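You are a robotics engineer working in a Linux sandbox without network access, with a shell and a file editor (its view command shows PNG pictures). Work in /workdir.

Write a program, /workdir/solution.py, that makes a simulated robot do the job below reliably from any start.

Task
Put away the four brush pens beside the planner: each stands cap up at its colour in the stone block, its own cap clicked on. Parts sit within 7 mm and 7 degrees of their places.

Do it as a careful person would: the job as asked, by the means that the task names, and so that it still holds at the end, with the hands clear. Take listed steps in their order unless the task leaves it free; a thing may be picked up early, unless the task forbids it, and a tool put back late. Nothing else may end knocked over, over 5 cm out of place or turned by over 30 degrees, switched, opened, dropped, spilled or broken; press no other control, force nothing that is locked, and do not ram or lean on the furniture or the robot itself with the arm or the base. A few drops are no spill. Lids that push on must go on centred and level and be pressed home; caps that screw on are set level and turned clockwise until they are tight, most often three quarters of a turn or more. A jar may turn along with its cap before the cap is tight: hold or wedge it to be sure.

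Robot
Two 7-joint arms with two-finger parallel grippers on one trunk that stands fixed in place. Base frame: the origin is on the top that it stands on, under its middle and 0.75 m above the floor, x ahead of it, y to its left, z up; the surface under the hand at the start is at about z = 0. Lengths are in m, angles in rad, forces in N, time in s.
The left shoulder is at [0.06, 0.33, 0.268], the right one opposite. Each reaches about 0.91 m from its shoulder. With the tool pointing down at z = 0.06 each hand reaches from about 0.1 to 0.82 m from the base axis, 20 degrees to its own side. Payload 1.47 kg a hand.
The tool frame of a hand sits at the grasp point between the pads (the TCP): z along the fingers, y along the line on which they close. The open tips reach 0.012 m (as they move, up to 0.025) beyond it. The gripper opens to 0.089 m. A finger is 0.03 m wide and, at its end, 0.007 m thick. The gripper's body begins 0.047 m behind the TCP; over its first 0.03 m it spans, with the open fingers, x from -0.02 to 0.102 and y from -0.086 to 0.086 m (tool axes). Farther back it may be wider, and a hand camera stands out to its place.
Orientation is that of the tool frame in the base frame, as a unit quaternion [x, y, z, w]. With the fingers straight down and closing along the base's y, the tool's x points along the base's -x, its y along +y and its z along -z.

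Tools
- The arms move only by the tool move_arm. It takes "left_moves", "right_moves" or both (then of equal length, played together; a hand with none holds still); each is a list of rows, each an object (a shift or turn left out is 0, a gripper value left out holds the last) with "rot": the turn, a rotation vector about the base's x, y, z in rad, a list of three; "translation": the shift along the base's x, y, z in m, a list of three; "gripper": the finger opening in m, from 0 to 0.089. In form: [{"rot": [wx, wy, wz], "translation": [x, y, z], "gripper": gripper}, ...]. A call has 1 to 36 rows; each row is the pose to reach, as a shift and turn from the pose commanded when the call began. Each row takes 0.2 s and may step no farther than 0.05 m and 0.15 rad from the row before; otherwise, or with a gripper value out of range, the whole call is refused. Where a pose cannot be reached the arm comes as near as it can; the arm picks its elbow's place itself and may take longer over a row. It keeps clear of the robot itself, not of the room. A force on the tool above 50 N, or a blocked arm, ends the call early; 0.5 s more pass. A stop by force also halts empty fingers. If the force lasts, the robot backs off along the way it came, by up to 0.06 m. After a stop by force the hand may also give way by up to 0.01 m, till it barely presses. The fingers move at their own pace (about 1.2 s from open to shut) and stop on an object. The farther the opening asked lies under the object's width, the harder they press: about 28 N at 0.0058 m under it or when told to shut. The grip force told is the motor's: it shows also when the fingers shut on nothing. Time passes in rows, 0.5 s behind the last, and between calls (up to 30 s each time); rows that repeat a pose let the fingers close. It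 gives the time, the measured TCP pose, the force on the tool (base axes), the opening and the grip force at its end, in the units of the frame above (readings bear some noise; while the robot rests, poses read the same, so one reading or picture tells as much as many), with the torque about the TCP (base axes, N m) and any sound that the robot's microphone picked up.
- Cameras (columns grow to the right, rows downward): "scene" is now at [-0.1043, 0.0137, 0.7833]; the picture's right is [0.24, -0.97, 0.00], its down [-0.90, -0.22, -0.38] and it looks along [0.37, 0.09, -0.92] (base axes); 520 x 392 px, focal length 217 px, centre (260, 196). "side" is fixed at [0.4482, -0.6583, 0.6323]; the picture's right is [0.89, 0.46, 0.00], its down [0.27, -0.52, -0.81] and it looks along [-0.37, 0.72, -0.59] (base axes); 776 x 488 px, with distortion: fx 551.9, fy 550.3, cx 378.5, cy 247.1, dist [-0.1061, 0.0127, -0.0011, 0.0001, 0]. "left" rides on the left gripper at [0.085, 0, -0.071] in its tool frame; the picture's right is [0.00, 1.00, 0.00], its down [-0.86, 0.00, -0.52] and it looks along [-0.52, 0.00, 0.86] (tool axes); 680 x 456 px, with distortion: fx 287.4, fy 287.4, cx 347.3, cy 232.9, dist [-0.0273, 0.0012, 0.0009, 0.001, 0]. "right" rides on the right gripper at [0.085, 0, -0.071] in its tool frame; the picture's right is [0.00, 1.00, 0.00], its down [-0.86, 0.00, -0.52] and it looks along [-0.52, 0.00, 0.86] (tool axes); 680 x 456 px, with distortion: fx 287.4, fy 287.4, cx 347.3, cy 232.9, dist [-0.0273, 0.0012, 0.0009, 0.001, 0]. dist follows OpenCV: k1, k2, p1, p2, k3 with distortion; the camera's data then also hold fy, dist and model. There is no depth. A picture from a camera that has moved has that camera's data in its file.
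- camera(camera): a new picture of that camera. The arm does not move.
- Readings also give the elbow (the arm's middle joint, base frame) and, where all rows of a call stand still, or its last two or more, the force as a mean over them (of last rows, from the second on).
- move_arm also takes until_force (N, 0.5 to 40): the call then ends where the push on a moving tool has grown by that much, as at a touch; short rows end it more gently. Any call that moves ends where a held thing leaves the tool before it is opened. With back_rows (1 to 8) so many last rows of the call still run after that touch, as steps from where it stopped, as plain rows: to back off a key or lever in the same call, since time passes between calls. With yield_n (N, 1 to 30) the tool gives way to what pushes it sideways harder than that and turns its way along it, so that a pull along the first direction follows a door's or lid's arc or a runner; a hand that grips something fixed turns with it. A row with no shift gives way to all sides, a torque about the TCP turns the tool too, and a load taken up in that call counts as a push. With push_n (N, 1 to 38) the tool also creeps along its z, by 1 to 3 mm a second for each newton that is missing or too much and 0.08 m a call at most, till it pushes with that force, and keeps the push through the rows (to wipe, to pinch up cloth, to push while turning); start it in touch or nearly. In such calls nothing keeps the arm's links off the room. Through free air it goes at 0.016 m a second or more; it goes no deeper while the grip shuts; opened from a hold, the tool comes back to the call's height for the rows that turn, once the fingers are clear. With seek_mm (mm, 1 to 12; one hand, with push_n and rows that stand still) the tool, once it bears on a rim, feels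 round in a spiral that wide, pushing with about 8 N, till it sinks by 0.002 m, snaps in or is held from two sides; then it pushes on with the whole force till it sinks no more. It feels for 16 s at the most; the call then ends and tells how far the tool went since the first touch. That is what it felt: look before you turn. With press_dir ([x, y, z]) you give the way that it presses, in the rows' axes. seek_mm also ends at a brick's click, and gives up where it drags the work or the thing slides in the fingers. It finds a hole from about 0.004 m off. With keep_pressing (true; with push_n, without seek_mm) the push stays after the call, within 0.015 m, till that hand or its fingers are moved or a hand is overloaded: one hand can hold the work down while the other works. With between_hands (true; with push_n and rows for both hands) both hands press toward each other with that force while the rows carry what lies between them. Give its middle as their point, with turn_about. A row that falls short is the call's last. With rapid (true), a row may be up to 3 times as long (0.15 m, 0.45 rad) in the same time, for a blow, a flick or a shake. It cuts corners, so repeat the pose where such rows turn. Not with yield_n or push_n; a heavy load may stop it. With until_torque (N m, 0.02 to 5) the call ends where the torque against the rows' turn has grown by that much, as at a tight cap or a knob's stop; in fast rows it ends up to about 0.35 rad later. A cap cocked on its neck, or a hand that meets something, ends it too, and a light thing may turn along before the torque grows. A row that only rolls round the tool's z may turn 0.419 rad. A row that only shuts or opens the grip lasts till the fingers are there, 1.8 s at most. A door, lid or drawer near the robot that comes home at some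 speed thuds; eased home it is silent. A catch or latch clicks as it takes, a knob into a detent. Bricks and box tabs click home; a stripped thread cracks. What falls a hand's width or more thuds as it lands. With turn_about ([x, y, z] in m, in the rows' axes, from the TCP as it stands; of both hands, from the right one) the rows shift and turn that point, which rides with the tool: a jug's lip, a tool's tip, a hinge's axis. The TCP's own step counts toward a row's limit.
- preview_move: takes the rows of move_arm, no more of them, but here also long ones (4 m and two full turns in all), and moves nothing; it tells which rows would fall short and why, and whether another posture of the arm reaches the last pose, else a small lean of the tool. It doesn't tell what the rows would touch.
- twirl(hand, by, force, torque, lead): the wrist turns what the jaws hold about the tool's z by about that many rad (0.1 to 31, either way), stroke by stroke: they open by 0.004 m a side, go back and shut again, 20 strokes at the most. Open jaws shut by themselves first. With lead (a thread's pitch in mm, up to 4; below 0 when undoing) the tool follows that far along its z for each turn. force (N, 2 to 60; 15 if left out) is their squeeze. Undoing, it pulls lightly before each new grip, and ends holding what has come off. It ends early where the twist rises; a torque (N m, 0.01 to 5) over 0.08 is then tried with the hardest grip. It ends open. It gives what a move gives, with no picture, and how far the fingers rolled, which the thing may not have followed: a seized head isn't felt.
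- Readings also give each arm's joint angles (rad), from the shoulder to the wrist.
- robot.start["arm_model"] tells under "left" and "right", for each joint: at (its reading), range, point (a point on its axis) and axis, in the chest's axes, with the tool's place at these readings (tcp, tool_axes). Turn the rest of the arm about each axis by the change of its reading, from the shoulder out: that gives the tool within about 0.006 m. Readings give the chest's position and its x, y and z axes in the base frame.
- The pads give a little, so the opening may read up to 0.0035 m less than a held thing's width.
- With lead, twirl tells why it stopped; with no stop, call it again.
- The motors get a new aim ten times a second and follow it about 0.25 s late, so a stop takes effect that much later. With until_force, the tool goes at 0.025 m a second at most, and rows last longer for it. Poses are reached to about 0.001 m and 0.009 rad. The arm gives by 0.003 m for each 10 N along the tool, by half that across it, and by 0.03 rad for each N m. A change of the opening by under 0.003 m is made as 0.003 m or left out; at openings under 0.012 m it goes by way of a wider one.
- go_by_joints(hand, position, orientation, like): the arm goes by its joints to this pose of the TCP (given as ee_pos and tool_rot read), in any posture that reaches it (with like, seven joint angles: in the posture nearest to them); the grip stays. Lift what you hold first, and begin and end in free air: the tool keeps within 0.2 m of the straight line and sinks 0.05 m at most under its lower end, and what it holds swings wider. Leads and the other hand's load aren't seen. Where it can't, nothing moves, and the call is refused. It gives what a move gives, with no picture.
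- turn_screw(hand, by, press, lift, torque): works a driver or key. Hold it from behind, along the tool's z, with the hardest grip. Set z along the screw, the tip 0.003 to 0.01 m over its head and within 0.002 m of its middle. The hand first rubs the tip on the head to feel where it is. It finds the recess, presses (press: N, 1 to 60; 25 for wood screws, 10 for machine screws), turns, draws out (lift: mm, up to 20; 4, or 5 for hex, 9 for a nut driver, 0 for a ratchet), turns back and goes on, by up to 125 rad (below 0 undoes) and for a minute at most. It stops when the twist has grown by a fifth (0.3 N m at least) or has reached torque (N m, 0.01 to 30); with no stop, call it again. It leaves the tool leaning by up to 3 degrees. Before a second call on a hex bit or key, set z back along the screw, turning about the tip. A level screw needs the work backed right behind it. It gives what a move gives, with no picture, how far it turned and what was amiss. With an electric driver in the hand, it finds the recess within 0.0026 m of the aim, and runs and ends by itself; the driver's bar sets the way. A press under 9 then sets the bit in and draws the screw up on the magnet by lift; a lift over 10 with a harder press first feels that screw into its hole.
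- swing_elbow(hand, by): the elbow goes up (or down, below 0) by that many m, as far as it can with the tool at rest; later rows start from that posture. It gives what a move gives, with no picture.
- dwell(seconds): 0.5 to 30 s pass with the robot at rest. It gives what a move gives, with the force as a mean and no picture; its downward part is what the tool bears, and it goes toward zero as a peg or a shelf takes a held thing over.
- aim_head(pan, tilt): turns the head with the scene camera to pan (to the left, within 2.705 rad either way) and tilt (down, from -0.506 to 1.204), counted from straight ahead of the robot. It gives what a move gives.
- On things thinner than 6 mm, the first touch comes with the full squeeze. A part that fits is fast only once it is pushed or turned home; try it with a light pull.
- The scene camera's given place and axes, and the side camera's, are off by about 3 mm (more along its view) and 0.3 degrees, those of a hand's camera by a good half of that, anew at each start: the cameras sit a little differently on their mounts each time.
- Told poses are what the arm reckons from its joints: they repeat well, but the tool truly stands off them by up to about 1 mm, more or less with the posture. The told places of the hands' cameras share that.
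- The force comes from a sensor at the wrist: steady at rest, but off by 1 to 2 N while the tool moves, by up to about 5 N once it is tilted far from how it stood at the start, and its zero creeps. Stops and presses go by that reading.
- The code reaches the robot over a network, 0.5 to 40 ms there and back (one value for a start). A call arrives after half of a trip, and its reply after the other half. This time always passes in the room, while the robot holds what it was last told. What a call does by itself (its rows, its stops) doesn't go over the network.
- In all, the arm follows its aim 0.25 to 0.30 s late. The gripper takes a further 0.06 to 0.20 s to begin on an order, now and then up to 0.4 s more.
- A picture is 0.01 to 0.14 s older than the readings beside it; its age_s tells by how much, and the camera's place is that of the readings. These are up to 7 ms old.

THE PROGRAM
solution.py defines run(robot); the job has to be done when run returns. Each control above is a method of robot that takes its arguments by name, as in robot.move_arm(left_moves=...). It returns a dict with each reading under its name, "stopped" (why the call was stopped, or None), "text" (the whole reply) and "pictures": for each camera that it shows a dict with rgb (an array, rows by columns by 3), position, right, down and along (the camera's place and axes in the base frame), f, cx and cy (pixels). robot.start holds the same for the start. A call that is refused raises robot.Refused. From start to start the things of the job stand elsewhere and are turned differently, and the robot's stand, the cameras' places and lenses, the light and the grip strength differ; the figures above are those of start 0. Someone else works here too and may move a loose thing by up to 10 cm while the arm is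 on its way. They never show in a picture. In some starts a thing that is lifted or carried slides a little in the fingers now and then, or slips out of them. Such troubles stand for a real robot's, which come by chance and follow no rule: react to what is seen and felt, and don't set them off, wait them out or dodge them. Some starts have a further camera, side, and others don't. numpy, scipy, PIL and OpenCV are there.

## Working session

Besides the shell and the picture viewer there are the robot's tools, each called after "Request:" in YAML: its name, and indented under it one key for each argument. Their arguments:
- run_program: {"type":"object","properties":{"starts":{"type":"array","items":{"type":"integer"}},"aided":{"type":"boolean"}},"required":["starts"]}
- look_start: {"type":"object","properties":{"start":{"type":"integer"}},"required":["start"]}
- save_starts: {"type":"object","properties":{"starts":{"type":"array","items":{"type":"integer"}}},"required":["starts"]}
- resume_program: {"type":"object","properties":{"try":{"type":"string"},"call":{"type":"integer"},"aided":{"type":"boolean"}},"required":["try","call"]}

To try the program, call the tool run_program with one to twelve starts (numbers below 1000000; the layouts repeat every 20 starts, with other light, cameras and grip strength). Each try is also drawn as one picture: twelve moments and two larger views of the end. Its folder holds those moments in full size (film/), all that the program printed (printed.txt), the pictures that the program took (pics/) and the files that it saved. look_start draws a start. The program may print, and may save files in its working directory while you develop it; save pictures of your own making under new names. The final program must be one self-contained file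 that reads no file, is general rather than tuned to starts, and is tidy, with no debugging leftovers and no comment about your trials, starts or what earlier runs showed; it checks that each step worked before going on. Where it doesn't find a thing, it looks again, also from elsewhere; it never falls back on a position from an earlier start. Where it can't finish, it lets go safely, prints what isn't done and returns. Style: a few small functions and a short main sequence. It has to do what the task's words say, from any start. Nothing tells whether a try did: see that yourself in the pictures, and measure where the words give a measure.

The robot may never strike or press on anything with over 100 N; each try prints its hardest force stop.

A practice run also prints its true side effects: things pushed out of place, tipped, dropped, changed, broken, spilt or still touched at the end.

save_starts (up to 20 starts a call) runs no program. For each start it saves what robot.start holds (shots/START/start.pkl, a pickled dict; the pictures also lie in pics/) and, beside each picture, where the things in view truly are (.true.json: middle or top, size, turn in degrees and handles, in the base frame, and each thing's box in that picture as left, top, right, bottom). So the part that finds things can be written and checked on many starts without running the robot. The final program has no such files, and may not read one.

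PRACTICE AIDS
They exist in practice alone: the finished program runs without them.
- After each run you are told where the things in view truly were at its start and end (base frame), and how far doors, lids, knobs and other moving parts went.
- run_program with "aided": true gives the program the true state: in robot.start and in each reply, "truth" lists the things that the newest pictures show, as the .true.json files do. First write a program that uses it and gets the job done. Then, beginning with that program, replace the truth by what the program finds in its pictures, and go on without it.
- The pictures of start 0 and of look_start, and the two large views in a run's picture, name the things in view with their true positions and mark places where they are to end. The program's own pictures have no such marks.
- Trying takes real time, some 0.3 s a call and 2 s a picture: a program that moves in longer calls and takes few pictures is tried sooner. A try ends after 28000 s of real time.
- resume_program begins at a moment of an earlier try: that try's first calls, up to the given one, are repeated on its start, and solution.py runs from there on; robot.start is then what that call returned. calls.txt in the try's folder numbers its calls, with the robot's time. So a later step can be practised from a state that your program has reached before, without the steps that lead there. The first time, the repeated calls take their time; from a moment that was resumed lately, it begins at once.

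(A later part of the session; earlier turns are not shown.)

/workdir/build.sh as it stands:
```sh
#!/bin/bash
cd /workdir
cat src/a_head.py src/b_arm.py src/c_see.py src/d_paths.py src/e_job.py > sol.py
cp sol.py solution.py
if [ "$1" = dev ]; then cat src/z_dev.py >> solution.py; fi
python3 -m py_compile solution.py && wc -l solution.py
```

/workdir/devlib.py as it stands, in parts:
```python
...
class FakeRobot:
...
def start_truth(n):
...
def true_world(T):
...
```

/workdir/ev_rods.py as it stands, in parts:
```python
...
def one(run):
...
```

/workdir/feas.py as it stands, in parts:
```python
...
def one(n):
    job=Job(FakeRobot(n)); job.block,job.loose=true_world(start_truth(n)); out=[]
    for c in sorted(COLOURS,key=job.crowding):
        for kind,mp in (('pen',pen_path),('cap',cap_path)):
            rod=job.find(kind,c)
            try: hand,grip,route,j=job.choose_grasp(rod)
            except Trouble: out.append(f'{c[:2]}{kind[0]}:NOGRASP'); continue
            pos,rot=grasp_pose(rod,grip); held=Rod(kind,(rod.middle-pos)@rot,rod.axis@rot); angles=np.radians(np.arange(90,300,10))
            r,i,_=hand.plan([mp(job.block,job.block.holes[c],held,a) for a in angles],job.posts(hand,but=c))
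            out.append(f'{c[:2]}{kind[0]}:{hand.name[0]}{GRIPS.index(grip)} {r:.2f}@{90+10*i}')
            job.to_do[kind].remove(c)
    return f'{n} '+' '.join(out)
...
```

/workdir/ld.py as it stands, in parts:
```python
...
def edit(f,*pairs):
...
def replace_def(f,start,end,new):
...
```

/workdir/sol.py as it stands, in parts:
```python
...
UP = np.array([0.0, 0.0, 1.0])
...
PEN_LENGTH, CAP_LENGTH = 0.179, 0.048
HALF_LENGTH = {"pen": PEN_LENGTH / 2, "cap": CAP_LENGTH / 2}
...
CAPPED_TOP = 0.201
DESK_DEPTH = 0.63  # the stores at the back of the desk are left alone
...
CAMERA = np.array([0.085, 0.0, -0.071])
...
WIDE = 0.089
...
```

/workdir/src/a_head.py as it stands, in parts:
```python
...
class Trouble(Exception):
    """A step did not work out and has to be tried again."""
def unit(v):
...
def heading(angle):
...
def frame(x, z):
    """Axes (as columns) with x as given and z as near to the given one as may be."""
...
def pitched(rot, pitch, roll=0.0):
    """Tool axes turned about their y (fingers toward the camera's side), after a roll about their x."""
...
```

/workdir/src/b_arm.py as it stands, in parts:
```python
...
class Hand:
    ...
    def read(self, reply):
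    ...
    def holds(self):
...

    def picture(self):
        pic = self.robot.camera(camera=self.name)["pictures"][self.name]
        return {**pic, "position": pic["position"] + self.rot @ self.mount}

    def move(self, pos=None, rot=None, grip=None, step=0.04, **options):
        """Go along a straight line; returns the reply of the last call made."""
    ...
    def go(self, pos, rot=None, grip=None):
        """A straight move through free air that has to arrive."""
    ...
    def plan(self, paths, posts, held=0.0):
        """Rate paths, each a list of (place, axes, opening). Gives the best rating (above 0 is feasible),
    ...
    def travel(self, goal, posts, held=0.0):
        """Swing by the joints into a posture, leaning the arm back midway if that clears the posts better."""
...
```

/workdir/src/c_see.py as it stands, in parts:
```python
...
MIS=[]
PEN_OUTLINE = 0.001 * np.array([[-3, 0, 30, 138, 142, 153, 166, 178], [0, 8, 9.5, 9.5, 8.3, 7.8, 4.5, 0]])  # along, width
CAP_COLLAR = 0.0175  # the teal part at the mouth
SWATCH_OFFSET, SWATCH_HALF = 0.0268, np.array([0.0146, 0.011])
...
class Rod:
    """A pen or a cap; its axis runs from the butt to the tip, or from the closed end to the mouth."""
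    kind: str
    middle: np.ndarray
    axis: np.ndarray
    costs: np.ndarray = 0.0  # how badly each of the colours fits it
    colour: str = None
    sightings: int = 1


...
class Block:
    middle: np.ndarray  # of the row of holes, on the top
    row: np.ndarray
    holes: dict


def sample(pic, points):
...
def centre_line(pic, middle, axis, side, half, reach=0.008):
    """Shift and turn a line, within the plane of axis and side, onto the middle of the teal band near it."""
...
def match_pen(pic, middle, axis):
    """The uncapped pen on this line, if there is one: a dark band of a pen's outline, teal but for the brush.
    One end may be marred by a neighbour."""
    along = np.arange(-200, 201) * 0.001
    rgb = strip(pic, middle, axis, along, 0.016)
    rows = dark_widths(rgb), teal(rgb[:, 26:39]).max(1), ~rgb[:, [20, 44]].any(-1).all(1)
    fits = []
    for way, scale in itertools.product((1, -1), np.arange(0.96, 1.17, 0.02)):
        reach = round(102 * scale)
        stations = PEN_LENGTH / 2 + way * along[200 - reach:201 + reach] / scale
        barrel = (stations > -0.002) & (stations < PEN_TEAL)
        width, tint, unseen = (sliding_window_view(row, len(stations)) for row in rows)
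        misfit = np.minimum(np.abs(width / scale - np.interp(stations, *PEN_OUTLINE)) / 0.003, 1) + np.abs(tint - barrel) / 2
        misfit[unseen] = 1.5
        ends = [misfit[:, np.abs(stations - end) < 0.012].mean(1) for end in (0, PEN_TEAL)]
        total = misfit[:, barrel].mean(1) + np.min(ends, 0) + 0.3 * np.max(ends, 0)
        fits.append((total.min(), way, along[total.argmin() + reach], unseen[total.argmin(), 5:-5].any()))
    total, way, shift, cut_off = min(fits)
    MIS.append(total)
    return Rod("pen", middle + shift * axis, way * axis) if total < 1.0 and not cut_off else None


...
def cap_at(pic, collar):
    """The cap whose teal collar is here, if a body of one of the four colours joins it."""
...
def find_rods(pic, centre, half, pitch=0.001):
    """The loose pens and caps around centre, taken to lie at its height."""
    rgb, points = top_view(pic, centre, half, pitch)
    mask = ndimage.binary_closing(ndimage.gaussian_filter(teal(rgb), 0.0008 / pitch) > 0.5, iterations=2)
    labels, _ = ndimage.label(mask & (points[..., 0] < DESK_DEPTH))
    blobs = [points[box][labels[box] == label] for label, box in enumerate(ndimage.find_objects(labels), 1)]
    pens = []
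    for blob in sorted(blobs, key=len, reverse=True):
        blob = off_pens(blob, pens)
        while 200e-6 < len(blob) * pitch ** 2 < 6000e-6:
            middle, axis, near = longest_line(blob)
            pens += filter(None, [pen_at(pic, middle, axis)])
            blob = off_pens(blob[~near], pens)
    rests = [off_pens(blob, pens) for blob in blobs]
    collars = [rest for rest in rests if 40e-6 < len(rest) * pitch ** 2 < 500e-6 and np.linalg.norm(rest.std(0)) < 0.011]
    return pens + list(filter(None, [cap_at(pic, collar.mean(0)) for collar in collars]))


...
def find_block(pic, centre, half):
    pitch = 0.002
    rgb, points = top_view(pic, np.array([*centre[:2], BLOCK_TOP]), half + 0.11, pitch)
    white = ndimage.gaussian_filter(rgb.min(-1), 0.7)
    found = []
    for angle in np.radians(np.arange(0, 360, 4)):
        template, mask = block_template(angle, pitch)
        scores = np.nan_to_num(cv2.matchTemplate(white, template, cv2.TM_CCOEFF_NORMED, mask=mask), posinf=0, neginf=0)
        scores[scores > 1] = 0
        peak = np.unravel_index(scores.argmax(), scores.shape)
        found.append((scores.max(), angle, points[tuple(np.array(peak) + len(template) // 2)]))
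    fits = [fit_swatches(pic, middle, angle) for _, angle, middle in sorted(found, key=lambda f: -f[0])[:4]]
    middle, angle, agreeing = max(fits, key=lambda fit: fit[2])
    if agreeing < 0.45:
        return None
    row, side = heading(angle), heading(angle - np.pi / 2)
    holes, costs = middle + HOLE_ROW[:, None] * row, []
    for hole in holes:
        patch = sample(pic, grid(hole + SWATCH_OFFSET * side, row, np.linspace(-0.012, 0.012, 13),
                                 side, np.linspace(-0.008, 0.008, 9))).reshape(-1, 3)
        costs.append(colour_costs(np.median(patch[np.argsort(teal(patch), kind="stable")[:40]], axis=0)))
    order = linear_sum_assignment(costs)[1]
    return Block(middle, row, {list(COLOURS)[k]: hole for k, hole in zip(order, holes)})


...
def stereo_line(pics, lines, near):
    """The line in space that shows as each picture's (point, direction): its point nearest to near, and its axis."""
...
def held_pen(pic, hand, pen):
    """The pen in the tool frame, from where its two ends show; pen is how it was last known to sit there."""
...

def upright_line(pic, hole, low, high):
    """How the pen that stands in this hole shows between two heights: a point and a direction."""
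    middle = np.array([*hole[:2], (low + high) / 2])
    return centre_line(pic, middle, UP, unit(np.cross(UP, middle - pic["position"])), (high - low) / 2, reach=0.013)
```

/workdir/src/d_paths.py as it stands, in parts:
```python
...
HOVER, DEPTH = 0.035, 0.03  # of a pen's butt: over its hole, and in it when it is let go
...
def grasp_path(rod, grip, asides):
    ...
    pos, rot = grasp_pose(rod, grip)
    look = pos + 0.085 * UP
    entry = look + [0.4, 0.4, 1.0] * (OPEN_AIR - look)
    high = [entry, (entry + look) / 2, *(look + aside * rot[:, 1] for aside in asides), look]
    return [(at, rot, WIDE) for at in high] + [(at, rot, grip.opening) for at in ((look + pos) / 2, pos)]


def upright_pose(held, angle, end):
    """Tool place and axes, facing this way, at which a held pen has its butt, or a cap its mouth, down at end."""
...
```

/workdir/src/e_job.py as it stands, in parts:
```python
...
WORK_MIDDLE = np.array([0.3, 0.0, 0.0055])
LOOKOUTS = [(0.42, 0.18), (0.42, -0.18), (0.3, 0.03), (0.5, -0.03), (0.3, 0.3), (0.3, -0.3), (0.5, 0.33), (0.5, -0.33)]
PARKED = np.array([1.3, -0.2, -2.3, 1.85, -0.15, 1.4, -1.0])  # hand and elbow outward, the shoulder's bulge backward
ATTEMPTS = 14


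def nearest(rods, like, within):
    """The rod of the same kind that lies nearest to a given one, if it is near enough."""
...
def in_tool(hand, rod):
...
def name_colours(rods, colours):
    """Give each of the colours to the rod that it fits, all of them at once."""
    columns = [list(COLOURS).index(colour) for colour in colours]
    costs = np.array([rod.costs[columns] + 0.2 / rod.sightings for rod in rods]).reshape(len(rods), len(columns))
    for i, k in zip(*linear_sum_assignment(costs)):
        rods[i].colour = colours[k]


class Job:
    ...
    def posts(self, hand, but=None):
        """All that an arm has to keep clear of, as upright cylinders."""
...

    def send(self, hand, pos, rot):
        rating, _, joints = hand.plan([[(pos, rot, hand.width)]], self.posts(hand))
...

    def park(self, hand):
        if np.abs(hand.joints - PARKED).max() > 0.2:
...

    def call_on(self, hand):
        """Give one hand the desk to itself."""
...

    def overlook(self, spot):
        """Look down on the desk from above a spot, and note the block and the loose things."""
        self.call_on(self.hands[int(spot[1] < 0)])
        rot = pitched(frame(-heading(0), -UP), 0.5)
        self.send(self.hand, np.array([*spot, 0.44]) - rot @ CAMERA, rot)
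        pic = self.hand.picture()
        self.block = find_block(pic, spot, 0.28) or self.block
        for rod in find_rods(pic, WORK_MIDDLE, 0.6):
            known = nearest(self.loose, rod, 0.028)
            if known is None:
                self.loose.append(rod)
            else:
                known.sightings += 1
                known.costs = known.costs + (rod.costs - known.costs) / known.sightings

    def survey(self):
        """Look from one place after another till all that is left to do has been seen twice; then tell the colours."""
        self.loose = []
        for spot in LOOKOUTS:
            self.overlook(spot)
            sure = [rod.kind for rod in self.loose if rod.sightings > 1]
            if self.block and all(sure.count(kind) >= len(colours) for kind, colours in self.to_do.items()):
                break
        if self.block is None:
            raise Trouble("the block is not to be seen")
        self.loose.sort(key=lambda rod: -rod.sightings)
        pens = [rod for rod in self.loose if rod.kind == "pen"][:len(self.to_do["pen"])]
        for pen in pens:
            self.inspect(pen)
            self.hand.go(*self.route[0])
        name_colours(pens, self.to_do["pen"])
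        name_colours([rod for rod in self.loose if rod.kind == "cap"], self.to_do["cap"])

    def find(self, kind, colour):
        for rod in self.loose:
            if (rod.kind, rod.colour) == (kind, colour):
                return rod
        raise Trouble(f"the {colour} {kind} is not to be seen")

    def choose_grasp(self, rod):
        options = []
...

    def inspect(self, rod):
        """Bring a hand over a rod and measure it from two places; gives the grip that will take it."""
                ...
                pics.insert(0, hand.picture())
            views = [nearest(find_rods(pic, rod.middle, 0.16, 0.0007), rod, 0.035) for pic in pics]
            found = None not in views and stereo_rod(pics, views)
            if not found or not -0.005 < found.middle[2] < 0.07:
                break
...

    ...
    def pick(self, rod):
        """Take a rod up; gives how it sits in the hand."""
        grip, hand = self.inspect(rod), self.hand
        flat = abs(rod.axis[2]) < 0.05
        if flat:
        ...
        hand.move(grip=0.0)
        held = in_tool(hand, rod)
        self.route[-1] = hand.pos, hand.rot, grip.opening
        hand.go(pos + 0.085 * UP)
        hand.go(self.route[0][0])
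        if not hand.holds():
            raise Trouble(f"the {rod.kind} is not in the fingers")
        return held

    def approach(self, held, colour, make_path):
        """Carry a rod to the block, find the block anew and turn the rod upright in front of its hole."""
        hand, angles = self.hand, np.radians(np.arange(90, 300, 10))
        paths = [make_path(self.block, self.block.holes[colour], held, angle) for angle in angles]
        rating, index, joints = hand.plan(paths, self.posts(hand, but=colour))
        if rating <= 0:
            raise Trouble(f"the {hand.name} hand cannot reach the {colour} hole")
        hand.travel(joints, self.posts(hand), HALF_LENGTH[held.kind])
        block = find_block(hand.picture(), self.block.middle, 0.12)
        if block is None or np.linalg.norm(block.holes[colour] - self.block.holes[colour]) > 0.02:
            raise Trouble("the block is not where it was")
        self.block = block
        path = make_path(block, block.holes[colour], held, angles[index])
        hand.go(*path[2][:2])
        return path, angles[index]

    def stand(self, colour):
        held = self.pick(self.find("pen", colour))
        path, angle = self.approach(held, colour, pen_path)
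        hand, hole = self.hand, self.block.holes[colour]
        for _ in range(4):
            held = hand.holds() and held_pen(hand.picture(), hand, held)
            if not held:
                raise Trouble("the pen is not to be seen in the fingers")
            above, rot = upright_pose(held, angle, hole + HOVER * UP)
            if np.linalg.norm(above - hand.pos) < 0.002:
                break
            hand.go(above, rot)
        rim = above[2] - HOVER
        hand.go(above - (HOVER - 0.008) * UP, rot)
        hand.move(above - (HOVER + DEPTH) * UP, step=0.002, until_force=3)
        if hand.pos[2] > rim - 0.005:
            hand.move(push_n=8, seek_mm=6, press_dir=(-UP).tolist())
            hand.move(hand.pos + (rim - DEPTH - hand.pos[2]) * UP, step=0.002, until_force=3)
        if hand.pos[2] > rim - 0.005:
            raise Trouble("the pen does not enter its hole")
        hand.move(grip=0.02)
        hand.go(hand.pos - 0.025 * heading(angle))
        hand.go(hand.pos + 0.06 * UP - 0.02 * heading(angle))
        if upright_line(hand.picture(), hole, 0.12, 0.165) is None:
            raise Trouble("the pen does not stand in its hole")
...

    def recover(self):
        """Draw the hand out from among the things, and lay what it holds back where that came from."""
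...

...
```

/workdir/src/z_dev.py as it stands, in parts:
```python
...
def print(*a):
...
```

View /workdir/v/a.png

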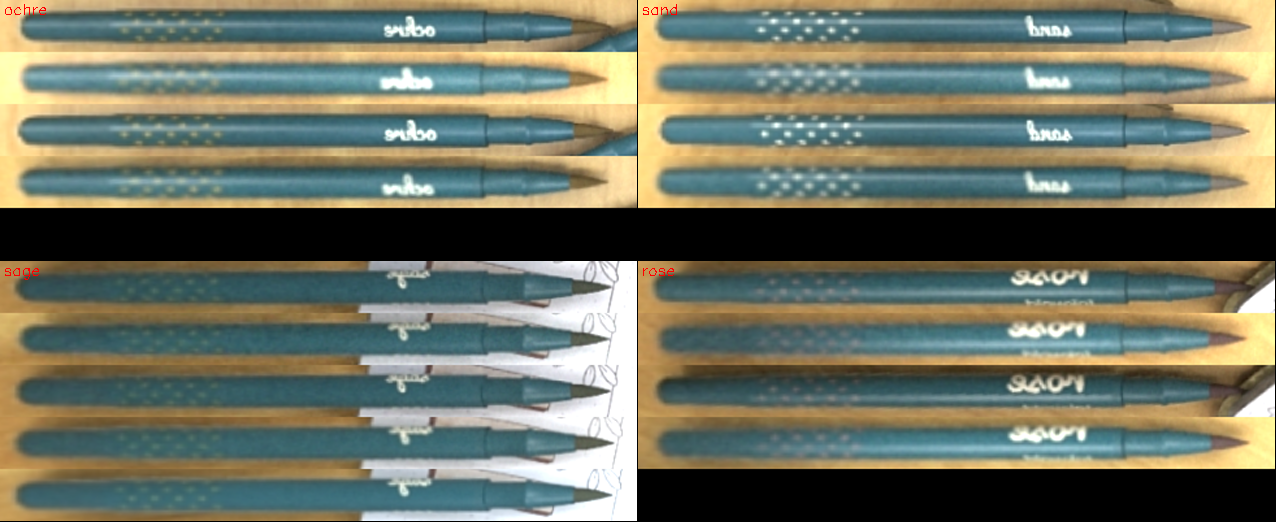

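```bash
cd /workdir && cat > t.py <<'EOF'
exec(open('ld.py').read())
edit('src/c_see.py',("MIS=[]\n",""),("    MIS.append(total)\n",""),("    sightings: int = 1\n",""),
("    return pens + list(filter(None, [cap_at(pic, collar.mean(0)) for collar in collars]))",
 "    rods = pens + [cap_at(pic, collar.mean(0)) for collar in collars]\n    return [rod for rod in rods if rod and rod.middle[0] < DESK_DEPTH]"),
('''def upright_line(pic, hole, low, high):
    """How the pen that stands in this hole shows between two heights: a point and a direction."""
    middle = np.array([*hole[:2], (low + high) / 2])
    return centre_line(pic, middle, UP, unit(np.cross(UP, middle - pic["position"])), (high - low) / 2, reach=0.013)
''','''def upright_line(pic, hole):
    """How the neck of the pen that stands in this hole shows: a point and a direction."""
    middle = np.array([*hole[:2], NECK])
    return centre_line(pic, middle, UP, unit(np.cross(UP, middle - pic["position"])), 0.015, reach=0.013)
'''),
("CAP_COLLAR =","NECK = 0.157  # the height of a standing pen's plain part, above its lettering\nCAP_COLLAR ="),
)
edit('src/d_paths.py',("    look = pos + 0.085 * UP\n","    look = pos + 0.085 * UP + (0.025 if rod.kind == \"pen\" else 0) * rot[:, 0]\n"),
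("for aside in asides), look]","for aside in asides), pos + 0.085 * UP]"),
("for at in ((look + pos) / 2, pos)]","for at in (pos + 0.04 * UP, pos)]"))
f='src/e_job.py'
edit(f,("LOOKOUTS = [(0.42, 0.18), (0.42, -0.18), (0.3, 0.03), (0.5, -0.03), (0.3, 0.3), (0.3, -0.3), (0.5, 0.33), (0.5, -0.33)]",
"LOOKOUTS = [(0.3, 0.03), (0.42, -0.18), (0.42, 0.18), (0.3, -0.3), (0.3, 0.3), (0.45, -0.42), (0.45, 0.42), (0.22, -0.1)]"),
("[rod.costs[columns] + 0.2 / rod.sightings for rod in rods]","[rod.costs[columns] for rod in rods]"),
("ATTEMPTS = 14\n","PROBES = 0.003 * np.array([[0, 0], [1, 0], [-1, 0], [0, 1], [0, -1], [2, 0], [-2, 0]])  # ahead and aside, to find a hole\nATTEMPTS = 14\n"))
replace_def(f,'    def overlook','    def choose_grasp','''    def overlook(self, spot):
        """Look down on the desk from above a spot; notes the block and gives what seems to lie about."""
        self.call_on(self.hands[int(spot[1] < 0)])
        rot = pitched(frame(-heading(0), -UP), 0.5)
        self.send(self.hand, np.array([*spot, 0.44]) - rot @ CAMERA, rot)
        pic = self.hand.picture()
        self.block = max(filter(None, [self.block, find_block(pic, spot, 0.28)]), key=lambda b: b.agreeing, default=None)
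        return sorted(find_rods(pic, WORK_MIDDLE, 0.6), key=lambda rod: rod.middle[1])

    def confirm(self, rod):
        """Take a close look at what seems to be a rod; gives it back if it is one."""
        try:
            self.inspect(rod, within=0.035)
            self.hand.go(*self.route[0])
            return rod
        except Trouble:
            self.recover()

    def survey(self):
        """Look from one place after another till all that is left to do is found; then tell the colours."""
        known, self.loose = self.loose, []
        if self.block:
            self.block.agreeing = 0
        for spot in LOOKOUTS:
            for rod in self.overlook(spot):
                if self.block and not nearest(self.loose, rod, 0.025):
                    rod = nearest(known, rod, 0.015) or self.confirm(rod)
                    if rod and not nearest(self.loose, rod, 0.012):
                        self.loose.append(rod)
            found = {kind: [rod for rod in self.loose if rod.kind == kind] for kind in self.to_do}
            if all(len(found[kind]) >= len(self.to_do[kind]) for kind in found):
                break
        if self.block is None:
            raise Trouble("the block is not to be seen")
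        for kind, rods in found.items():
            name_colours(rods, self.to_do[kind])

    def take_on(self, kind, colour):
        """The loose rod of a kind and colour; from here on it is no longer known to lie where it was found."""
        for rod in self.loose:
            if (rod.kind, rod.colour) == (kind, colour):
                self.loose.remove(rod)
                return rod
        raise Trouble(f"the {colour} {kind} is not to be seen")

''')
edit(f,("def inspect(self, rod):","def inspect(self, rod, within):"),("0.16, 0.0007), rod, 0.035)","0.16, 0.0007), rod, within + 0.008)"),
("if not found or not -0.005 < found.middle[2] < 0.07:","if not found or not nearest([found], rod, within) or not -0.005 < found.middle[2] < 0.07:"),
("self.inspect(rod), self.hand","self.inspect(rod, within=0.012), self.hand"),
("    columns = [list","    for rod in rods:\n        rod.colour = None\n    columns = [list"))
replace_def(f,'    def approach','    def recover','''    def approach(self, held, colour, make_path):
        """Carry a rod to the block, find the block anew and turn the rod upright in front of its hole."""
        hand, angles = self.hand, np.radians(np.arange(90, 300, 10))
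        for _ in range(3):
            hole = self.block.holes[colour]
            paths = [make_path(self.block, hole, held, angle) for angle in angles]
            rating, index, joints = hand.plan(paths, self.posts(hand, but=colour))
            if rating <= 0:
                raise Trouble(f"the {hand.name} hand cannot reach the {colour} hole")
            hand.travel(joints, self.posts(hand), HALF_LENGTH[held.kind])
            hand.keep_hold()
            self.block = find_block(hand.picture(), self.block.middle, 0.12) or self.block
            if np.linalg.norm(self.block.holes[colour] - hole) < 0.01:
                path = make_path(self.block, self.block.holes[colour], held, angles[index])
                hand.go(*path[2][:2])
                return path, angles[index]
        raise Trouble("the block is not where it was")

    def stand(self, colour):
        held = self.pick(self.take_on("pen", colour))
        path, angle = self.approach(held, colour, pen_path)
        hand, hole = self.hand, self.block.holes[colour]
        for _ in range(4):
            hand.keep_hold()
            held = held_pen(hand.picture(), hand, held)
            if not held:
                raise Trouble("the pen is not to be seen in the fingers")
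            above, rot = upright_pose(held, angle, hole + HOVER * UP)
            if np.linalg.norm(above - hand.pos) < 0.003:
                break
            hand.go(above, rot)
        rim = hole - hand.rot @ (held.middle - PEN_LENGTH / 2 * held.axis)
        for ahead, aside in PROBES:
            spot = rim + ahead * heading(angle) + aside * heading(angle + np.pi / 2)
            hand.go(spot + 0.006 * UP)
            hand.move(spot - DEPTH * UP, step=0.002, until_force=8)
            hand.keep_hold()
            if hand.pos[2] < rim[2] - 0.01:
                break
            hand.go(hand.pos + 0.005 * UP)
        else:
            raise Trouble("the pen does not enter its hole")
        hand.move(grip=0.02)
        self.to_do["pen"].remove(colour)
        hand.go(hand.pos - 0.025 * heading(angle))
        hand.go(hand.pos + 0.06 * UP - 0.02 * heading(angle))
        hand.go(*path[0][:2])

    def cap(self, colour):
        held = self.pick(self.take_on("cap", colour))
        path, angle = self.approach(held, colour, cap_path)
        hand, hole = self.hand, self.block.holes[colour]
        pics = [hand.picture()]
        hand.go(*path[3][:2])
        pics.append(hand.picture())
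        lines = [upright_line(pic, hole) for pic in pics]
        if None in lines:
            raise Trouble("the pen is not to be seen in its hole")
        neck, _ = stereo_line(pics, lines, np.array([*hole[:2], NECK]))
        lean = (neck - hole) * [1, 1, 0]
        home, rot = upright_pose(held, angle, np.array([*hole[:2], CAPPED_TOP - CAP_LENGTH]))
        entry = home + 1.1 * lean + 0.046 * UP
        hand.go(entry - 0.03 * heading(angle), rot)
        hand.go(entry)
        hand.picture()
        hand.move(entry - 0.03 * UP, step=0.002, until_force=3)
        hand.keep_hold()
        if hand.pos[2] > entry[2] - 0.015:
            raise Trouble("the cap does not find the tip")
        home += 0.6 * lean
        for force in (5, 12, 18, 25):
            if "snap" in hand.move(home - 0.01 * UP, step=0.002, until_force=force)["text"]:
                break
            if hand.pos[2] > home[2] + 0.007:  # caught on the pen's shoulder: let it settle and take it anew
                hand.move(grip=0.022)
                hand.go(home + 0.002 * UP)
                hand.move(grip=0.0)
        else:
            raise Trouble("the cap did not click")
        hand.move(grip=0.022)
        self.to_do["cap"].remove(colour)
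        hand.go(hand.pos - 0.04 * heading(angle))
        hand.go(*path[0][:2])

''')
edit(f,("""        if not hand.holds():
            raise Trouble(f"the {rod.kind} is not in the fingers")
""","        hand.keep_hold()\n"),
("        held = in_tool(hand, rod)\n","        held = in_tool(hand, rod)\n        held.middle[1] = 0\n"))
edit('src/b_arm.py',("    def picture(self):",'''    def keep_hold(self):
        if not self.holds():
            raise Trouble(f"the {self.name} hand is empty")

    def picture(self):'''))
edit('src/c_see.py',("    holes: dict\n","    holes: dict\n    agreeing: float = 0.0  # the share of the swatches' edges that were seen where they belong\n"),
("for k, hole in zip(order, holes)})","for k, hole in zip(order, holes)}, agreeing)"))
edit('feas.py',("job.find(kind,c)","job.take_on(kind,c)"),("Pool(8)","Pool(2)"))
job=Job(FakeRobot(2)); job.block,job.loose=true_world(start_truth(2))
for spot in LOOKOUTS:
    hand=job.hands[int(spot[1]<0)]; rot = pitched(frame(-heading(0), -UP), 0.5)
    print(spot,hand.plan([[(np.array([*spot, 0.44]) - rot @ CAMERA, rot,WIDE)]],job.posts(hand))[0])
EOF
python3 t.py; time python3 ev_rods.py 011; time python3 feas.py
```

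```text
(0.42, 0.18) 0.7927196291962761
(0.42, -0.18) 0.7922887265971909
(0.3, 0.03) 0.9465407790318492
(0.5, -0.03) -1.0
(0.3, 0.3) 0.2527221801383338
(0.3, -0.3) 0.25162596715405977
(0.5, 0.33) 0.2600691708400929
(0.5, -0.33) 0.26039956426566063
011_start2 7S miss ochre pen cap
011_start2 10S miss ochre brush pen
011_start5 7S wrong ochre pen cap; wrong rose pen cap
011_start6 7S wrong ochre pen cap
visible, missed, ghosts, wrong [109   2   0   3]
0 sap:r1 0.82@220 sac:l0 0.69@190 rop:l0 0.79@190 roc:r1 0.25@250 ocp:r0 0.50@150 occ:r0 0.63@130 sap:l0 0.32@200 sac:l0 0.29@200
1 sap:r0 0.82@200 sac:l0 0.69@210 rop:l0 0.82@200 roc:r0 0.77@210 ocp:r0 0.52@160 occ:r0 0.71@120 sap:l0 0.29@210 sac:l0 0.29@210
2 sap:r0 0.84@200 sac:l0 0.70@190 rop:l0 0.85@190 roc:r0 0.83@250 ocp:r0 0.48@160 occ:r0 0.72@110 sap:l0 0.32@200 sac:l0 0.28@200
3 sap:r0 0.82@200 sac:l0 0.70@210 rop:r0 0.81@210 roc:r0 0.77@260 ocp:r0 0.57@130 occ:r0 0.70@110 sap:l0 0.27@200 sac:l0 0.26@210
4 sap:l0 0.84@200 sac:r1 0.54@190 rop:l0 0.83@200 roc:r0 0.99@190 sap:l0 0.29@190 sac:l0 0.24@200 ocp:r0 0.54@270 occ:l0 0.49@260
5 sap:r0 0.82@170 sac:l0 0.88@170 rop:l0 0.82@200 roc:r0 0.90@130 sap:l0 0.32@190 sac:l0 0.30@190 ocp:r0 0.50@250 occ:r0 0.68@260
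6 sap:r0 0.82@160 sac:l0 0.58@210 rop:r0 0.83@170 roc:r0 0.94@170 sap:l0 0.19@190 sac:l0 0.16@190 ocp:r0 0.59@250 occ:r0 0.77@260
7 sap:r0 0.80@170 sac:l0 0.87@180 rop:l0 0.76@180 roc:r0 0.95@170 sap:l0 0.20@180 sac:l0 0.17@180 ocp:r0 0.57@240 occ:r0 0.76@250
8 sap:r0 0.82@170 sac:l0 0.87@180 rop:l0 0.76@210 roc:r0 0.97@210 sap:l0 0.31@200 sac:l0 0.29@200 ocp:r0 0.46@240 occ:r0 0.63@260
9 sap:l0 0.89@160 sac:l0 0.92@160 rop:l0 0.89@170 roc:r0 0.91@180 sap:l0 0.31@170 sac:l0 0.27@170 ocp:l0 0.52@240 occ:r0 0.41@200
10 sap:l0 0.87@170 sac:l0 0.90@180 sap:l0 0.54@150 sac:l0 0.46@160 ocp:r0 0.37@200 occ:r0 0.36@210 rop:l0 0.47@160 roc:r0 0.67@110
11 sap:r0 0.82@180 sac:l0 0.88@170 rop:l0 0.86@180 roc:r0 0.93@180 sap:l0 0.29@170 sac:l0 0.26@170 ocp:r0 0.53@230 occ:r0 0.77@260
12 sap:l0 0.86@150 sac:l0 0.90@160 sap:l0 0.53@240 sac:l0 0.44@210 rop:l0 0.37@160 roc:r0 0.55@110 ocp:r0 0.32@170 occ:r0 0.38@190
13 sap:l0 0.89@170 sac:l0 0.87@180 sap:r0 0.51@250 sac:l0 0.43@240 rop:l0 0.42@170 roc:r0 0.62@120 ocp:r0 0.46@230 occ:r0 0.52@240
14 sap:l0 0.76@210 sac:l6 0.35@210 rop:l0 0.46@210 roc:r0 0.89@130 sap:l0 0.21@200 sac:l0 0.26@190 ocp:r0 0.62@250 occ:r0 0.69@260
15 sap:r0 0.84@200 sac:l0 0.73@190 rop:l0 0.89@180 roc:r0 0.95@250 ocp:r0 0.45@110 occ:r0 0.58@120 sap:r0 0.32@190 sac:l0 0.27@190
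16 sap:r0 0.70@260 sac:l0 0.60@260 rop:r0 0.74@260 roc:r0 0.81@260 sap:l0 0.22@260 sac:l0 0.22@260 ocp:r0 0.65@160 occ:r0 0.68@160
17 sap:r0 0.81@160 sac:l0 0.74@170 rop:l0 0.68@180 roc:r0 0.94@170 sap:l0 0.26@170 sac:l0 0.15@180 ocp:r0 0.57@240 occ:r0 0.78@250
18 sap:r0 0.81@150 sac:l0 0.59@210 rop:l0 0.42@200 roc:r0 0.91@160 sap:l0 0.13@190 sac:l0 0.24@180 ocp:r0 0.64@250 occ:r0 0.76@260
19 sap:r0 0.73@150 sac:l0 0.88@160 rop:l0 0.86@170 roc:r0 0.93@170 sap:l0 0.29@170 sac:l0 0.26@170 ocp:r0 0.62@250 occ:r0 0.78@250
real	0m10.059s
user	0m14.187s
sys	0m1.021s

real	0m31.867s
user	0m57.502s
sys	0m0.787s
```

```bash
cd /workdir && cat > t.py <<'EOF'
exec(open('ld.py').read())
f='src/e_job.py'
replace_def(f,'    def send','    def park','')
edit(f,('''        self.call_on(self.hands[int(spot[1] < 0)])
        rot = pitched(frame(-heading(0), -UP), 0.5)
        self.send(self.hand, np.array([*spot, 0.44]) - rot @ CAMERA, rot)
        pic = self.hand.picture()
''','''        hand, rot = self.hands[int(spot[1] < 0)], pitched(frame(-heading(0), -UP), 0.5)
        rating, _, joints = hand.plan([[(np.array([*spot, 0.44]) - rot @ CAMERA, rot, WIDE)]], self.posts(hand))
        if rating <= 0:
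            return []
        self.call_on(hand)
        hand.travel(joints, self.posts(hand))
        pic = hand.picture()
'''))
job=Job(FakeRobot(2)); job.block,job.loose=true_world(start_truth(2))
for spot in LOOKOUTS:
    hand=job.hands[int(spot[1]<0)]; rot = pitched(frame(-heading(0), -UP), 0.5)
    print(spot,hand.plan([[(np.array([*spot, 0.44]) - rot @ CAMERA, rot,WIDE)]],job.posts(hand))[0])
EOF
python3 t.py; ./build.sh dev
```

```text
(0.3, 0.03) 0.9465407790318492
(0.42, -0.18) 0.7922887265971909
(0.42, 0.18) 0.7927196291962761
(0.3, -0.3) 0.25162596715405977
(0.3, 0.3) 0.2527221801383338
(0.45, -0.42) 0.5853783860139372
(0.45, 0.42) 0.584688967308475
(0.22, -0.1) 0.9551180195485309
993 solution.py
```

Request:
run_program:
  starts: [6,7,8,9]
  aided: true

```text
start 6: the program ran to its end; ended at 710 s after 480 calls; force stops 0; side effects: none; picture: runs/012_start6/film.png
truly, at the start (base frame, m): stone pen block middle [0.226, -0.133, 0.028], turned -97.0 degrees; ochre brush pen middle [0.287, 0.274, 0.005], turned -93.0 degrees; sand brush pen middle [0.324, 0.31, 0.005], turned -114.0 degrees; sage brush pen middle [0.436, -0.061, 0.017], turned 11.0 degrees; rose brush pen middle [0.339, -0.193, 0.005], turned 150.0 degrees; ochre pen cap middle [0.206, 0.145, 0.006], turned -90.0 degrees; sand pen cap middle [0.251, -0.285, 0.006], turned -90.0 degrees; sage pen cap middle [0.345, 0.095, 0.017], turned 148.0 degrees; rose pen cap middle [0.202, 0.204, 0.006], turned -94.0 degrees; right calendar page middle [0.445, 0.026, 0.013], its own corners [[0.327, 0.063, 0.009], [0.369, -0.068, 0.014], [0.562, -0.009, 0.014], [0.523, 0.123, 0.009]], 100% lying open; review page middle [0.445, 0.026, 0.012], its own corners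 [[0.327, 0.063, 0.009], [0.369, -0.068, 0.014], [0.562, -0.009, 0.014], [0.523, 0.123, 0.009]], 100% lying open; left calendar page middle [0.404, 0.16, 0.012], its own corners [[0.288, 0.195, 0.014], [0.327, 0.063, 0.009], [0.523, 0.123, 0.009], [0.481, 0.255, 0.014]], 100% lying open; planner middle [0.448, 0.023, 0.007], turned -73.0 degrees; planner cover middle [0.404, 0.162, 0.007], turned to 177.9 degrees (shut 0.0, open 180.0); bookmark ribbon middle [0.293, 0.06, 0.002], its own corners [[0.325, 0.064, 0.006], [0.323, 0.072, 0.006], [0.26, 0.056, 0.0], [0.262, 0.047, 0.0]], 100% lying open; binder clip lever middle [0.485, -0.038, 0.015], turned to 31.4 degrees (shut 0.0, open 68.0)
truly, at the end (base frame, m): stone pen block middle [0.226, -0.133, 0.028], turned -97.0 degrees; ochre brush pen middle [0.241, -0.065, 0.102], turned 160.0 degrees; sand brush pen middle [0.236, -0.111, 0.102], turned 70.0 degrees; sage brush pen middle [0.231, -0.156, 0.102], turned 130.0 degrees; rose brush pen middle [0.225, -0.202, 0.102], turned -97.0 degrees; ochre pen cap middle [0.207, 0.153, 0.006], turned -89.0 degrees; sand pen cap middle [0.236, -0.111, 0.177], turned -60.0 degrees; sage pen cap middle [0.231, -0.156, 0.177], turned -88.0 degrees; rose pen cap middle [0.225, -0.202, 0.177], turned 159.0 degrees; shopping card middle [0.34, 0.78, 0.0], its own corners [[0.308, 0.835, 0.0], [0.299, 0.731, 0.0], [0.372, 0.724, 0.0], [0.382, 0.829, 0.0]], 100% lying open; print key middle [0.316, -0.582, 0.039], slid to -0.0 (shut 0.0, open 0.002); swatch card middle [0.26, 0.6, 0.0], its own corners [[0.216, 0.647, 0.0], [0.231, 0.543, 0.0], [0.304, 0.553, 0.0], [0.289, 0.657, 0.0]], 100% lying open; label printer's power key middle [0.316, -0.534, 0.039], slid to -0.0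 (shut 0.0, open 0.002); ink pad lid middle [0.399, 0.6, 0.014], turned to -0.0 degrees (shut 0.0, open 175.0); label printer middle [0.36, -0.56, 0.018], turned -90.0 degrees; cassette flap middle [0.39, -0.56, 0.035], turned to -0.0 degrees (shut 0.0, open 110.0)
truly, parts that move: planner cover turns from 0 (shut) to 180 (open) degrees: 177.9 at the start, 177.9 to 177.9 on the way, 177.9 at the end; binder clip lever turns from 0 (shut) to 68 (open) degrees: 31.4 at the start, 31.4 to 31.4 on the way, 31.4 at the end; print key slides from 0 (shut) to 2 (open) mm: -0 at the start, -0 to -0 on the way, -0 at the end; label printer's power key slides from 0 (shut) to 2 (open) mm: -0 at the start, -0 to -0 on the way, -0 at the end; cassette flap turns from 0 (shut) to 110 (open) degrees: -0 at the start, -0 to -0 on the way, -0 at the end; ink pad lid turns from 0 (shut) to 175 (open) degrees: -0 at the start, -0 to -0 on the way, -0 at the end; punch plunger slides from 0 (shut) to 7 (open) mm: -0 at the start, -0 to -0 on the way, -0 at the end; binder clip lever turns from 0 (shut) to 67 (open) degrees: 32.4 at the start, 32.2 to 33.8 on the way, 32.2 at the end
166 Trying again: the cap does not find the tip.
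299 Trying again: the cap does not find the tip.
342 Trying again: the cap does not find the tip.
388 Trying again: the cap does not find the tip.
468 Trying again: the cap does not find the tip.
480 Not done: cap of ochre.

start 7: the program ran to its end; ended at 844 s after 476 calls; force stops 0; side effects: none; picture: runs/012_start7/film.png
truly, at the start (base frame, m): stone pen block middle [0.188, -0.151, 0.028], turned -106.0 degrees; ochre brush pen middle [0.287, 0.224, 0.005], turned -93.0 degrees; sand brush pen middle [0.305, 0.265, 0.005], turned -111.0 degrees; sage brush pen middle [0.446, -0.119, 0.017], turned 5.0 degrees; rose brush pen middle [0.348, -0.229, 0.005], turned 153.0 degrees; ochre pen cap middle [0.206, 0.095, 0.006], turned -90.0 degrees; sand pen cap middle [0.26, -0.333, 0.006], turned -87.0 degrees; sage pen cap middle [0.372, 0.046, 0.017], turned 142.0 degrees; rose pen cap middle [0.192, 0.16, 0.006], turned -91.0 degrees; right calendar page middle [0.465, -0.033, 0.013], its own corners [[0.351, 0.016, 0.009], [0.379, -0.119, 0.014], [0.577, -0.081, 0.014], [0.552, 0.055, 0.009]], 100% lying open; left calendar page middle [0.438, 0.104, 0.012], its own corners [[0.326, 0.152, 0.014], [0.351, 0.016, 0.009], [0.552, 0.055, 0.009], [0.524, 0.19, 0.014]], 100% lying open; planner middle [0.467, -0.037, 0.007], turned -79.0 degrees; planner cover middle [0.438, 0.106, 0.007], turned to 177.9 degrees (shut 0.0, open 180.0); binder clip lever middle [0.497, -0.101, 0.015], turned to 31.4 degrees (shut 0.0, open 68.0); blush highlighter cap middle [0.669, -0.263, 0.122], turned 0.0 degrees; sepia fineliner cap middle [0.669, -0.237, 0.122], turned 0.0 degrees
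truly, at the end (base frame, m): stone pen block middle [0.187, -0.151, 0.028], turned -106.0 degrees; ochre brush pen middle [0.273, 0.046, 0.005], turned 155.0 degrees; sand brush pen middle [0.201, -0.132, 0.102], turned 90.0 degrees; sage brush pen middle [0.189, -0.175, 0.102], turned 122.0 degrees; rose brush pen middle [0.176, -0.219, 0.102], turned -90.0 degrees; ochre pen cap middle [0.215, -0.126, 0.062], turned 31.0 degrees; sand pen cap middle [0.201, -0.131, 0.177], turned -119.0 degrees; sage pen cap middle [0.189, -0.175, 0.177], turned 158.0 degrees; rose pen cap middle [0.176, -0.219, 0.177], turned -72.0 degrees; print key middle [0.316, -0.632, 0.039], slid to -0.0 (shut 0.0, open 0.002); shopping card middle [0.34, 0.73, 0.0], its own corners [[0.308, 0.785, 0.0], [0.299, 0.681, 0.0], [0.372, 0.674, 0.0], [0.382, 0.779, 0.0]], 100% lying open; label printer's power key middle [0.316, -0.584, 0.039], slid to -0.0 (shut 0.0, open 0.002); label printer middle [0.36, -0.61, 0.018], turned -90.0 degrees; cassette flap middle [0.39, -0.61, 0.035], turned to -0.0 degrees (shut 0.0, open 110.0); misspelt label middle [0.245, -0.59, 0.0], turned -66.0 degrees; punch plunger middle [0.492, 0.75, 0.043], slid to -0.0 (shut 0.0, open 0.007)
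truly, parts that move: planner cover turns from 0 (shut) to 180 (open) degrees: 177.9 at the start, 177.9 to 177.9 on the way, 177.9 at the end; binder clip lever turns from 0 (shut) to 68 (open) degrees: 31.4 at the start, 31.4 to 31.4 on the way, 31.4 at the end; print key slides from 0 (shut) to 2 (open) mm: -0 at the start, -0 to -0 on the way, -0 at the end; label printer's power key slides from 0 (shut) to 2 (open) mm: -0 at the start, -0 to -0 on the way, -0 at the end; cassette flap turns from 0 (shut) to 110 (open) degrees: -0 at the start, -0 to -0 on the way, -0 at the end; binder clip lever turns from 0 (shut) to 67 (open) degrees: 32.4 at the start, 32.1 to 32.4 on the way, 32.4 at the end; ink pad lid turns from 0 (shut) to 175 (open) degrees: -0 at the start, -0 to -0 on the way, -0 at the end; binder clip lever turns from 0 (shut) to 67 (open) degrees: 32.1 at the start, 32.1 to 32.1 on the way, 32.1 at the end
208 Trying again: the left arm was stopped: stopped (left hand): the held thing left the tool; the commanded pose is now the measured one.
278 Trying again: the cap did not click.
372 Trying again: the ochre cap is not to be seen.
423 Trying again: the ochre cap is not to be seen.
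471 Trying again: the ochre cap is not to be seen.
475 Not done: cap of ochre.

start 8: the program ran to its end; ended at 723 s after 467 calls; force stops 0; side effects: none; picture: runs/012_start8/film.png
truly, at the start (base frame, m): stone pen block middle [0.203, -0.109, 0.028], turned -71.0 degrees; ochre brush pen middle [0.287, 0.274, 0.005], turned -93.0 degrees; sand brush pen middle [0.324, 0.31, 0.005], turned -114.0 degrees; sage brush pen middle [0.473, -0.065, 0.017], turned 21.0 degrees; rose brush pen middle [0.366, -0.187, 0.005], turned 157.0 degrees; ochre pen cap middle [0.206, 0.145, 0.006], turned -90.0 degrees; sand pen cap middle [0.251, -0.285, 0.006], turned -90.0 degrees; sage pen cap middle [0.356, 0.074, 0.017], turned 158.0 degrees; rose pen cap middle [0.186, 0.192, 0.006], turned -87.0 degrees; left calendar page middle [0.404, 0.147, 0.012], its own corners [[0.283, 0.163, 0.014], [0.344, 0.039, 0.009], [0.527, 0.131, 0.009], [0.464, 0.253, 0.014]], 100% lying open; planner cover middle [0.403, 0.15, 0.007], turned to 177.9 degrees (shut 0.0, open 180.0); binder clip lever middle [0.371, 0.209, 0.015], turned to 32.3 degrees (shut 0.0, open 67.0); wire binder clip middle [0.366, 0.219, 0.002], turned 114.0 degrees; right calendar page middle [0.467, 0.023, 0.013], its own corners [[0.344, 0.039, 0.009], [0.407, -0.083, 0.014], [0.587, 0.007, 0.014], [0.527, 0.131, 0.009]], 100% lying open; bookmark ribbon middle [0.311, 0.03, 0.002], its own corners [[0.342, 0.039, 0.006], [0.339, 0.047, 0.006], [0.279, 0.021, 0.0], [0.282, 0.013, 0.0]], 100% lying open; planner middle [0.47, 0.019, 0.007], turned -63.0 degrees
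truly, at the end (base frame, m): stone pen block middle [0.203, -0.109, 0.028], turned -71.0 degrees; ochre brush pen middle [0.187, -0.041, 0.102], turned 153.0 degrees; sand brush pen middle [0.202, -0.085, 0.102], turned 82.0 degrees; sage brush pen middle [0.217, -0.129, 0.102], turned 140.0 degrees; rose brush pen middle [0.256, 0.205, 0.005], turned 97.0 degrees; ochre pen cap middle [0.187, -0.041, 0.177], turned -6.0 degrees; sand pen cap middle [0.202, -0.085, 0.177], turned -90.0 degrees; sage pen cap middle [0.217, -0.129, 0.177], turned -86.0 degrees; rose pen cap middle [0.383, -0.162, 0.006], turned -104.0 degrees; shopping card middle [0.34, 0.78, 0.0], its own corners [[0.308, 0.835, 0.0], [0.299, 0.731, 0.0], [0.372, 0.724, 0.0], [0.382, 0.829, 0.0]], 100% lying open; print key middle [0.316, -0.582, 0.039], slid to -0.0 (shut 0.0, open 0.002); swatch card middle [0.26, 0.6, 0.0], its own corners [[0.216, 0.647, 0.0], [0.231, 0.543, 0.0], [0.304, 0.553, 0.0], [0.289, 0.657, 0.0]], 100% lying open; label printer's power key middle [0.316, -0.534, 0.039], slid to -0.0 (shut 0.0, open 0.002); label printer middle [0.36, -0.56, 0.018], turned -90.0 degrees; ink pad lid middle [0.399, 0.6, 0.014], turned to -0.0 degrees (shut 0.0, open 175.0); cassette flap middle [0.39, -0.56, 0.035], turned to -0.0 degrees (shut 0.0, open 110.0)
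truly, parts that move: planner cover turns from 0 (shut) to 180 (open) degrees: 177.9 at the start, 177.9 to 177.9 on the way, 177.9 at the end; binder clip lever turns from 0 (shut) to 67 (open) degrees: 32.3 at the start, 32 to 34 on the way, 32.3 at the end; print key slides from 0 (shut) to 2 (open) mm: -0 at the start, -0 to -0 on the way, -0 at the end; label printer's power key slides from 0 (shut) to 2 (open) mm: -0 at the start, -0 to -0 on the way, -0 at the end; cassette flap turns from 0 (shut) to 110 (open) degrees: -0 at the start, -0 to -0 on the way, -0 at the end; binder clip lever turns from 0 (shut) to 68 (open) degrees: 31.4 at the start, 31.4 to 31.4 on the way, 31.4 at the end; ink pad lid turns from 0 (shut) to 175 (open) degrees: -0 at the start, -0 to -0 on the way, -0 at the end; shavings drawer slides from 0 (shut) to 50 (open) mm: 0 at the start, 0 to 0 on the way, 0 at the end
162 Trying again: the cap did not click.
217 Trying again: the pen is not to be seen in its hole.
257 Trying again: the pen is not to be seen in its hole.
407 Trying again: the pen is not to be seen in its hole.
456 Trying again: the pen is not to be seen in its hole.
467 Not done: cap of rose.

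start 9: the program ran to its end; ended at 410 s after 279 calls; force stops 0; side effects: none; picture: runs/012_start9/film.png
truly, at the start (base frame, m): stone pen block middle [0.189, -0.027, 0.028], turned -96.0 degrees; ochre brush pen middle [0.284, 0.373, 0.005], turned -94.0 degrees; sand brush pen middle [0.324, 0.41, 0.005], turned -114.0 degrees; sage brush pen middle [0.445, 0.026, 0.017], turned 18.0 degrees; rose brush pen middle [0.35, -0.1, 0.005], turned 152.0 degrees; ochre pen cap middle [0.2, 0.245, 0.006], turned -91.0 degrees; sand pen cap middle [0.251, -0.185, 0.006], turned -90.0 degrees; sage pen cap middle [0.334, 0.17, 0.017], turned 156.0 degrees; rose pen cap middle [0.2, 0.292, 0.006], turned -92.0 degrees; left calendar page middle [0.385, 0.242, 0.012], its own corners [[0.265, 0.261, 0.014], [0.32, 0.135, 0.009], [0.507, 0.221, 0.009], [0.448, 0.345, 0.014]], 100% lying open; planner cover middle [0.384, 0.244, 0.007], turned to 177.9 degrees (shut 0.0, open 180.0); binder clip lever middle [0.354, 0.304, 0.015], turned to 32.5 degrees (shut 0.0, open 67.0); wire binder clip middle [0.349, 0.315, 0.002], turned 112.0 degrees; right calendar page middle [0.443, 0.115, 0.013], its own corners [[0.32, 0.135, 0.009], [0.379, 0.011, 0.014], [0.563, 0.095, 0.014], [0.507, 0.221, 0.009]], 100% lying open; planner middle [0.446, 0.111, 0.007], turned -65.0 degrees; bookmark ribbon middle [0.287, 0.128, 0.001], its own corners [[0.319, 0.136, 0.006], [0.316, 0.144, 0.006], [0.255, 0.119, 0.0], [0.258, 0.111, 0.0]], 100% lying open
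truly, at the end (base frame, m): stone pen block middle [0.243, -0.05, 0.028], turned -91.0 degrees; ochre brush pen middle [0.251, 0.018, 0.102], turned 160.0 degrees; sand brush pen middle [0.25, -0.028, 0.102], turned 122.0 degrees; sage brush pen middle [0.249, -0.073, 0.102], turned 139.0 degrees; rose brush pen middle [0.248, -0.119, 0.102], turned -69.0 degrees; ochre pen cap middle [0.251, 0.018, 0.177], turned -80.0 degrees; sand pen cap middle [0.249, -0.028, 0.177], turned -41.0 degrees; sage pen cap middle [0.249, -0.073, 0.177], turned -89.0 degrees; rose pen cap middle [0.248, -0.119, 0.177], turned -147.0 degrees; swatch card middle [0.26, 0.7, 0.0], its own corners [[0.216, 0.747, 0.0], [0.231, 0.643, 0.0], [0.304, 0.653, 0.0], [0.289, 0.757, 0.0]], 100% lying open; ink pad lid middle [0.399, 0.7, 0.014], turned to -0.0 degrees (shut 0.0, open 175.0); shopping card middle [0.34, 0.88, 0.0], its own corners [[0.308, 0.935, 0.0], [0.299, 0.831, 0.0], [0.372, 0.824, 0.0], [0.382, 0.929, 0.0]], 100% lying open; 'to do' stamp middle [0.488, 0.752, 0.017], turned -78.0 degrees; 'done' stamp middle [0.479, 0.642, 0.017], turned -57.0 degrees; print key middle [0.316, -0.482, 0.039], slid to -0.0 (shut 0.0, open 0.002); 'goals' stamp middle [0.512, 0.704, 0.017], turned -111.0 degrees
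truly, parts that move: planner cover turns from 0 (shut) to 180 (open) degrees: 177.9 at the start, 177.9 to 178 on the way, 177.9 at the end; binder clip lever turns from 0 (shut) to 67 (open) degrees: 32.5 at the start, 32.2 to 33.9 on the way, 32.2 at the end; print key slides from 0 (shut) to 2 (open) mm: -0 at the start, -0 to -0 on the way, -0 at the end; cassette flap turns from 0 (shut) to 110 (open) degrees: -0 at the start, -0 to -0 on the way, -0 at the end; label printer's power key slides from 0 (shut) to 2 (open) mm: -0 at the start, -0 to -0 on the way, -0 at the end; binder clip lever turns from 0 (shut) to 68 (open) degrees: 31.4 at the start, 31.4 to 31.4 on the way, 31.4 at the end; ink pad lid turns from 0 (shut) to 175 (open) degrees: -0 at the start, -0 to -0 on the way, -0 at the end; punch plunger slides from 0 (shut) to 7 (open) mm: -0 at the start, -0 to -0 on the way, -0 at the end
```

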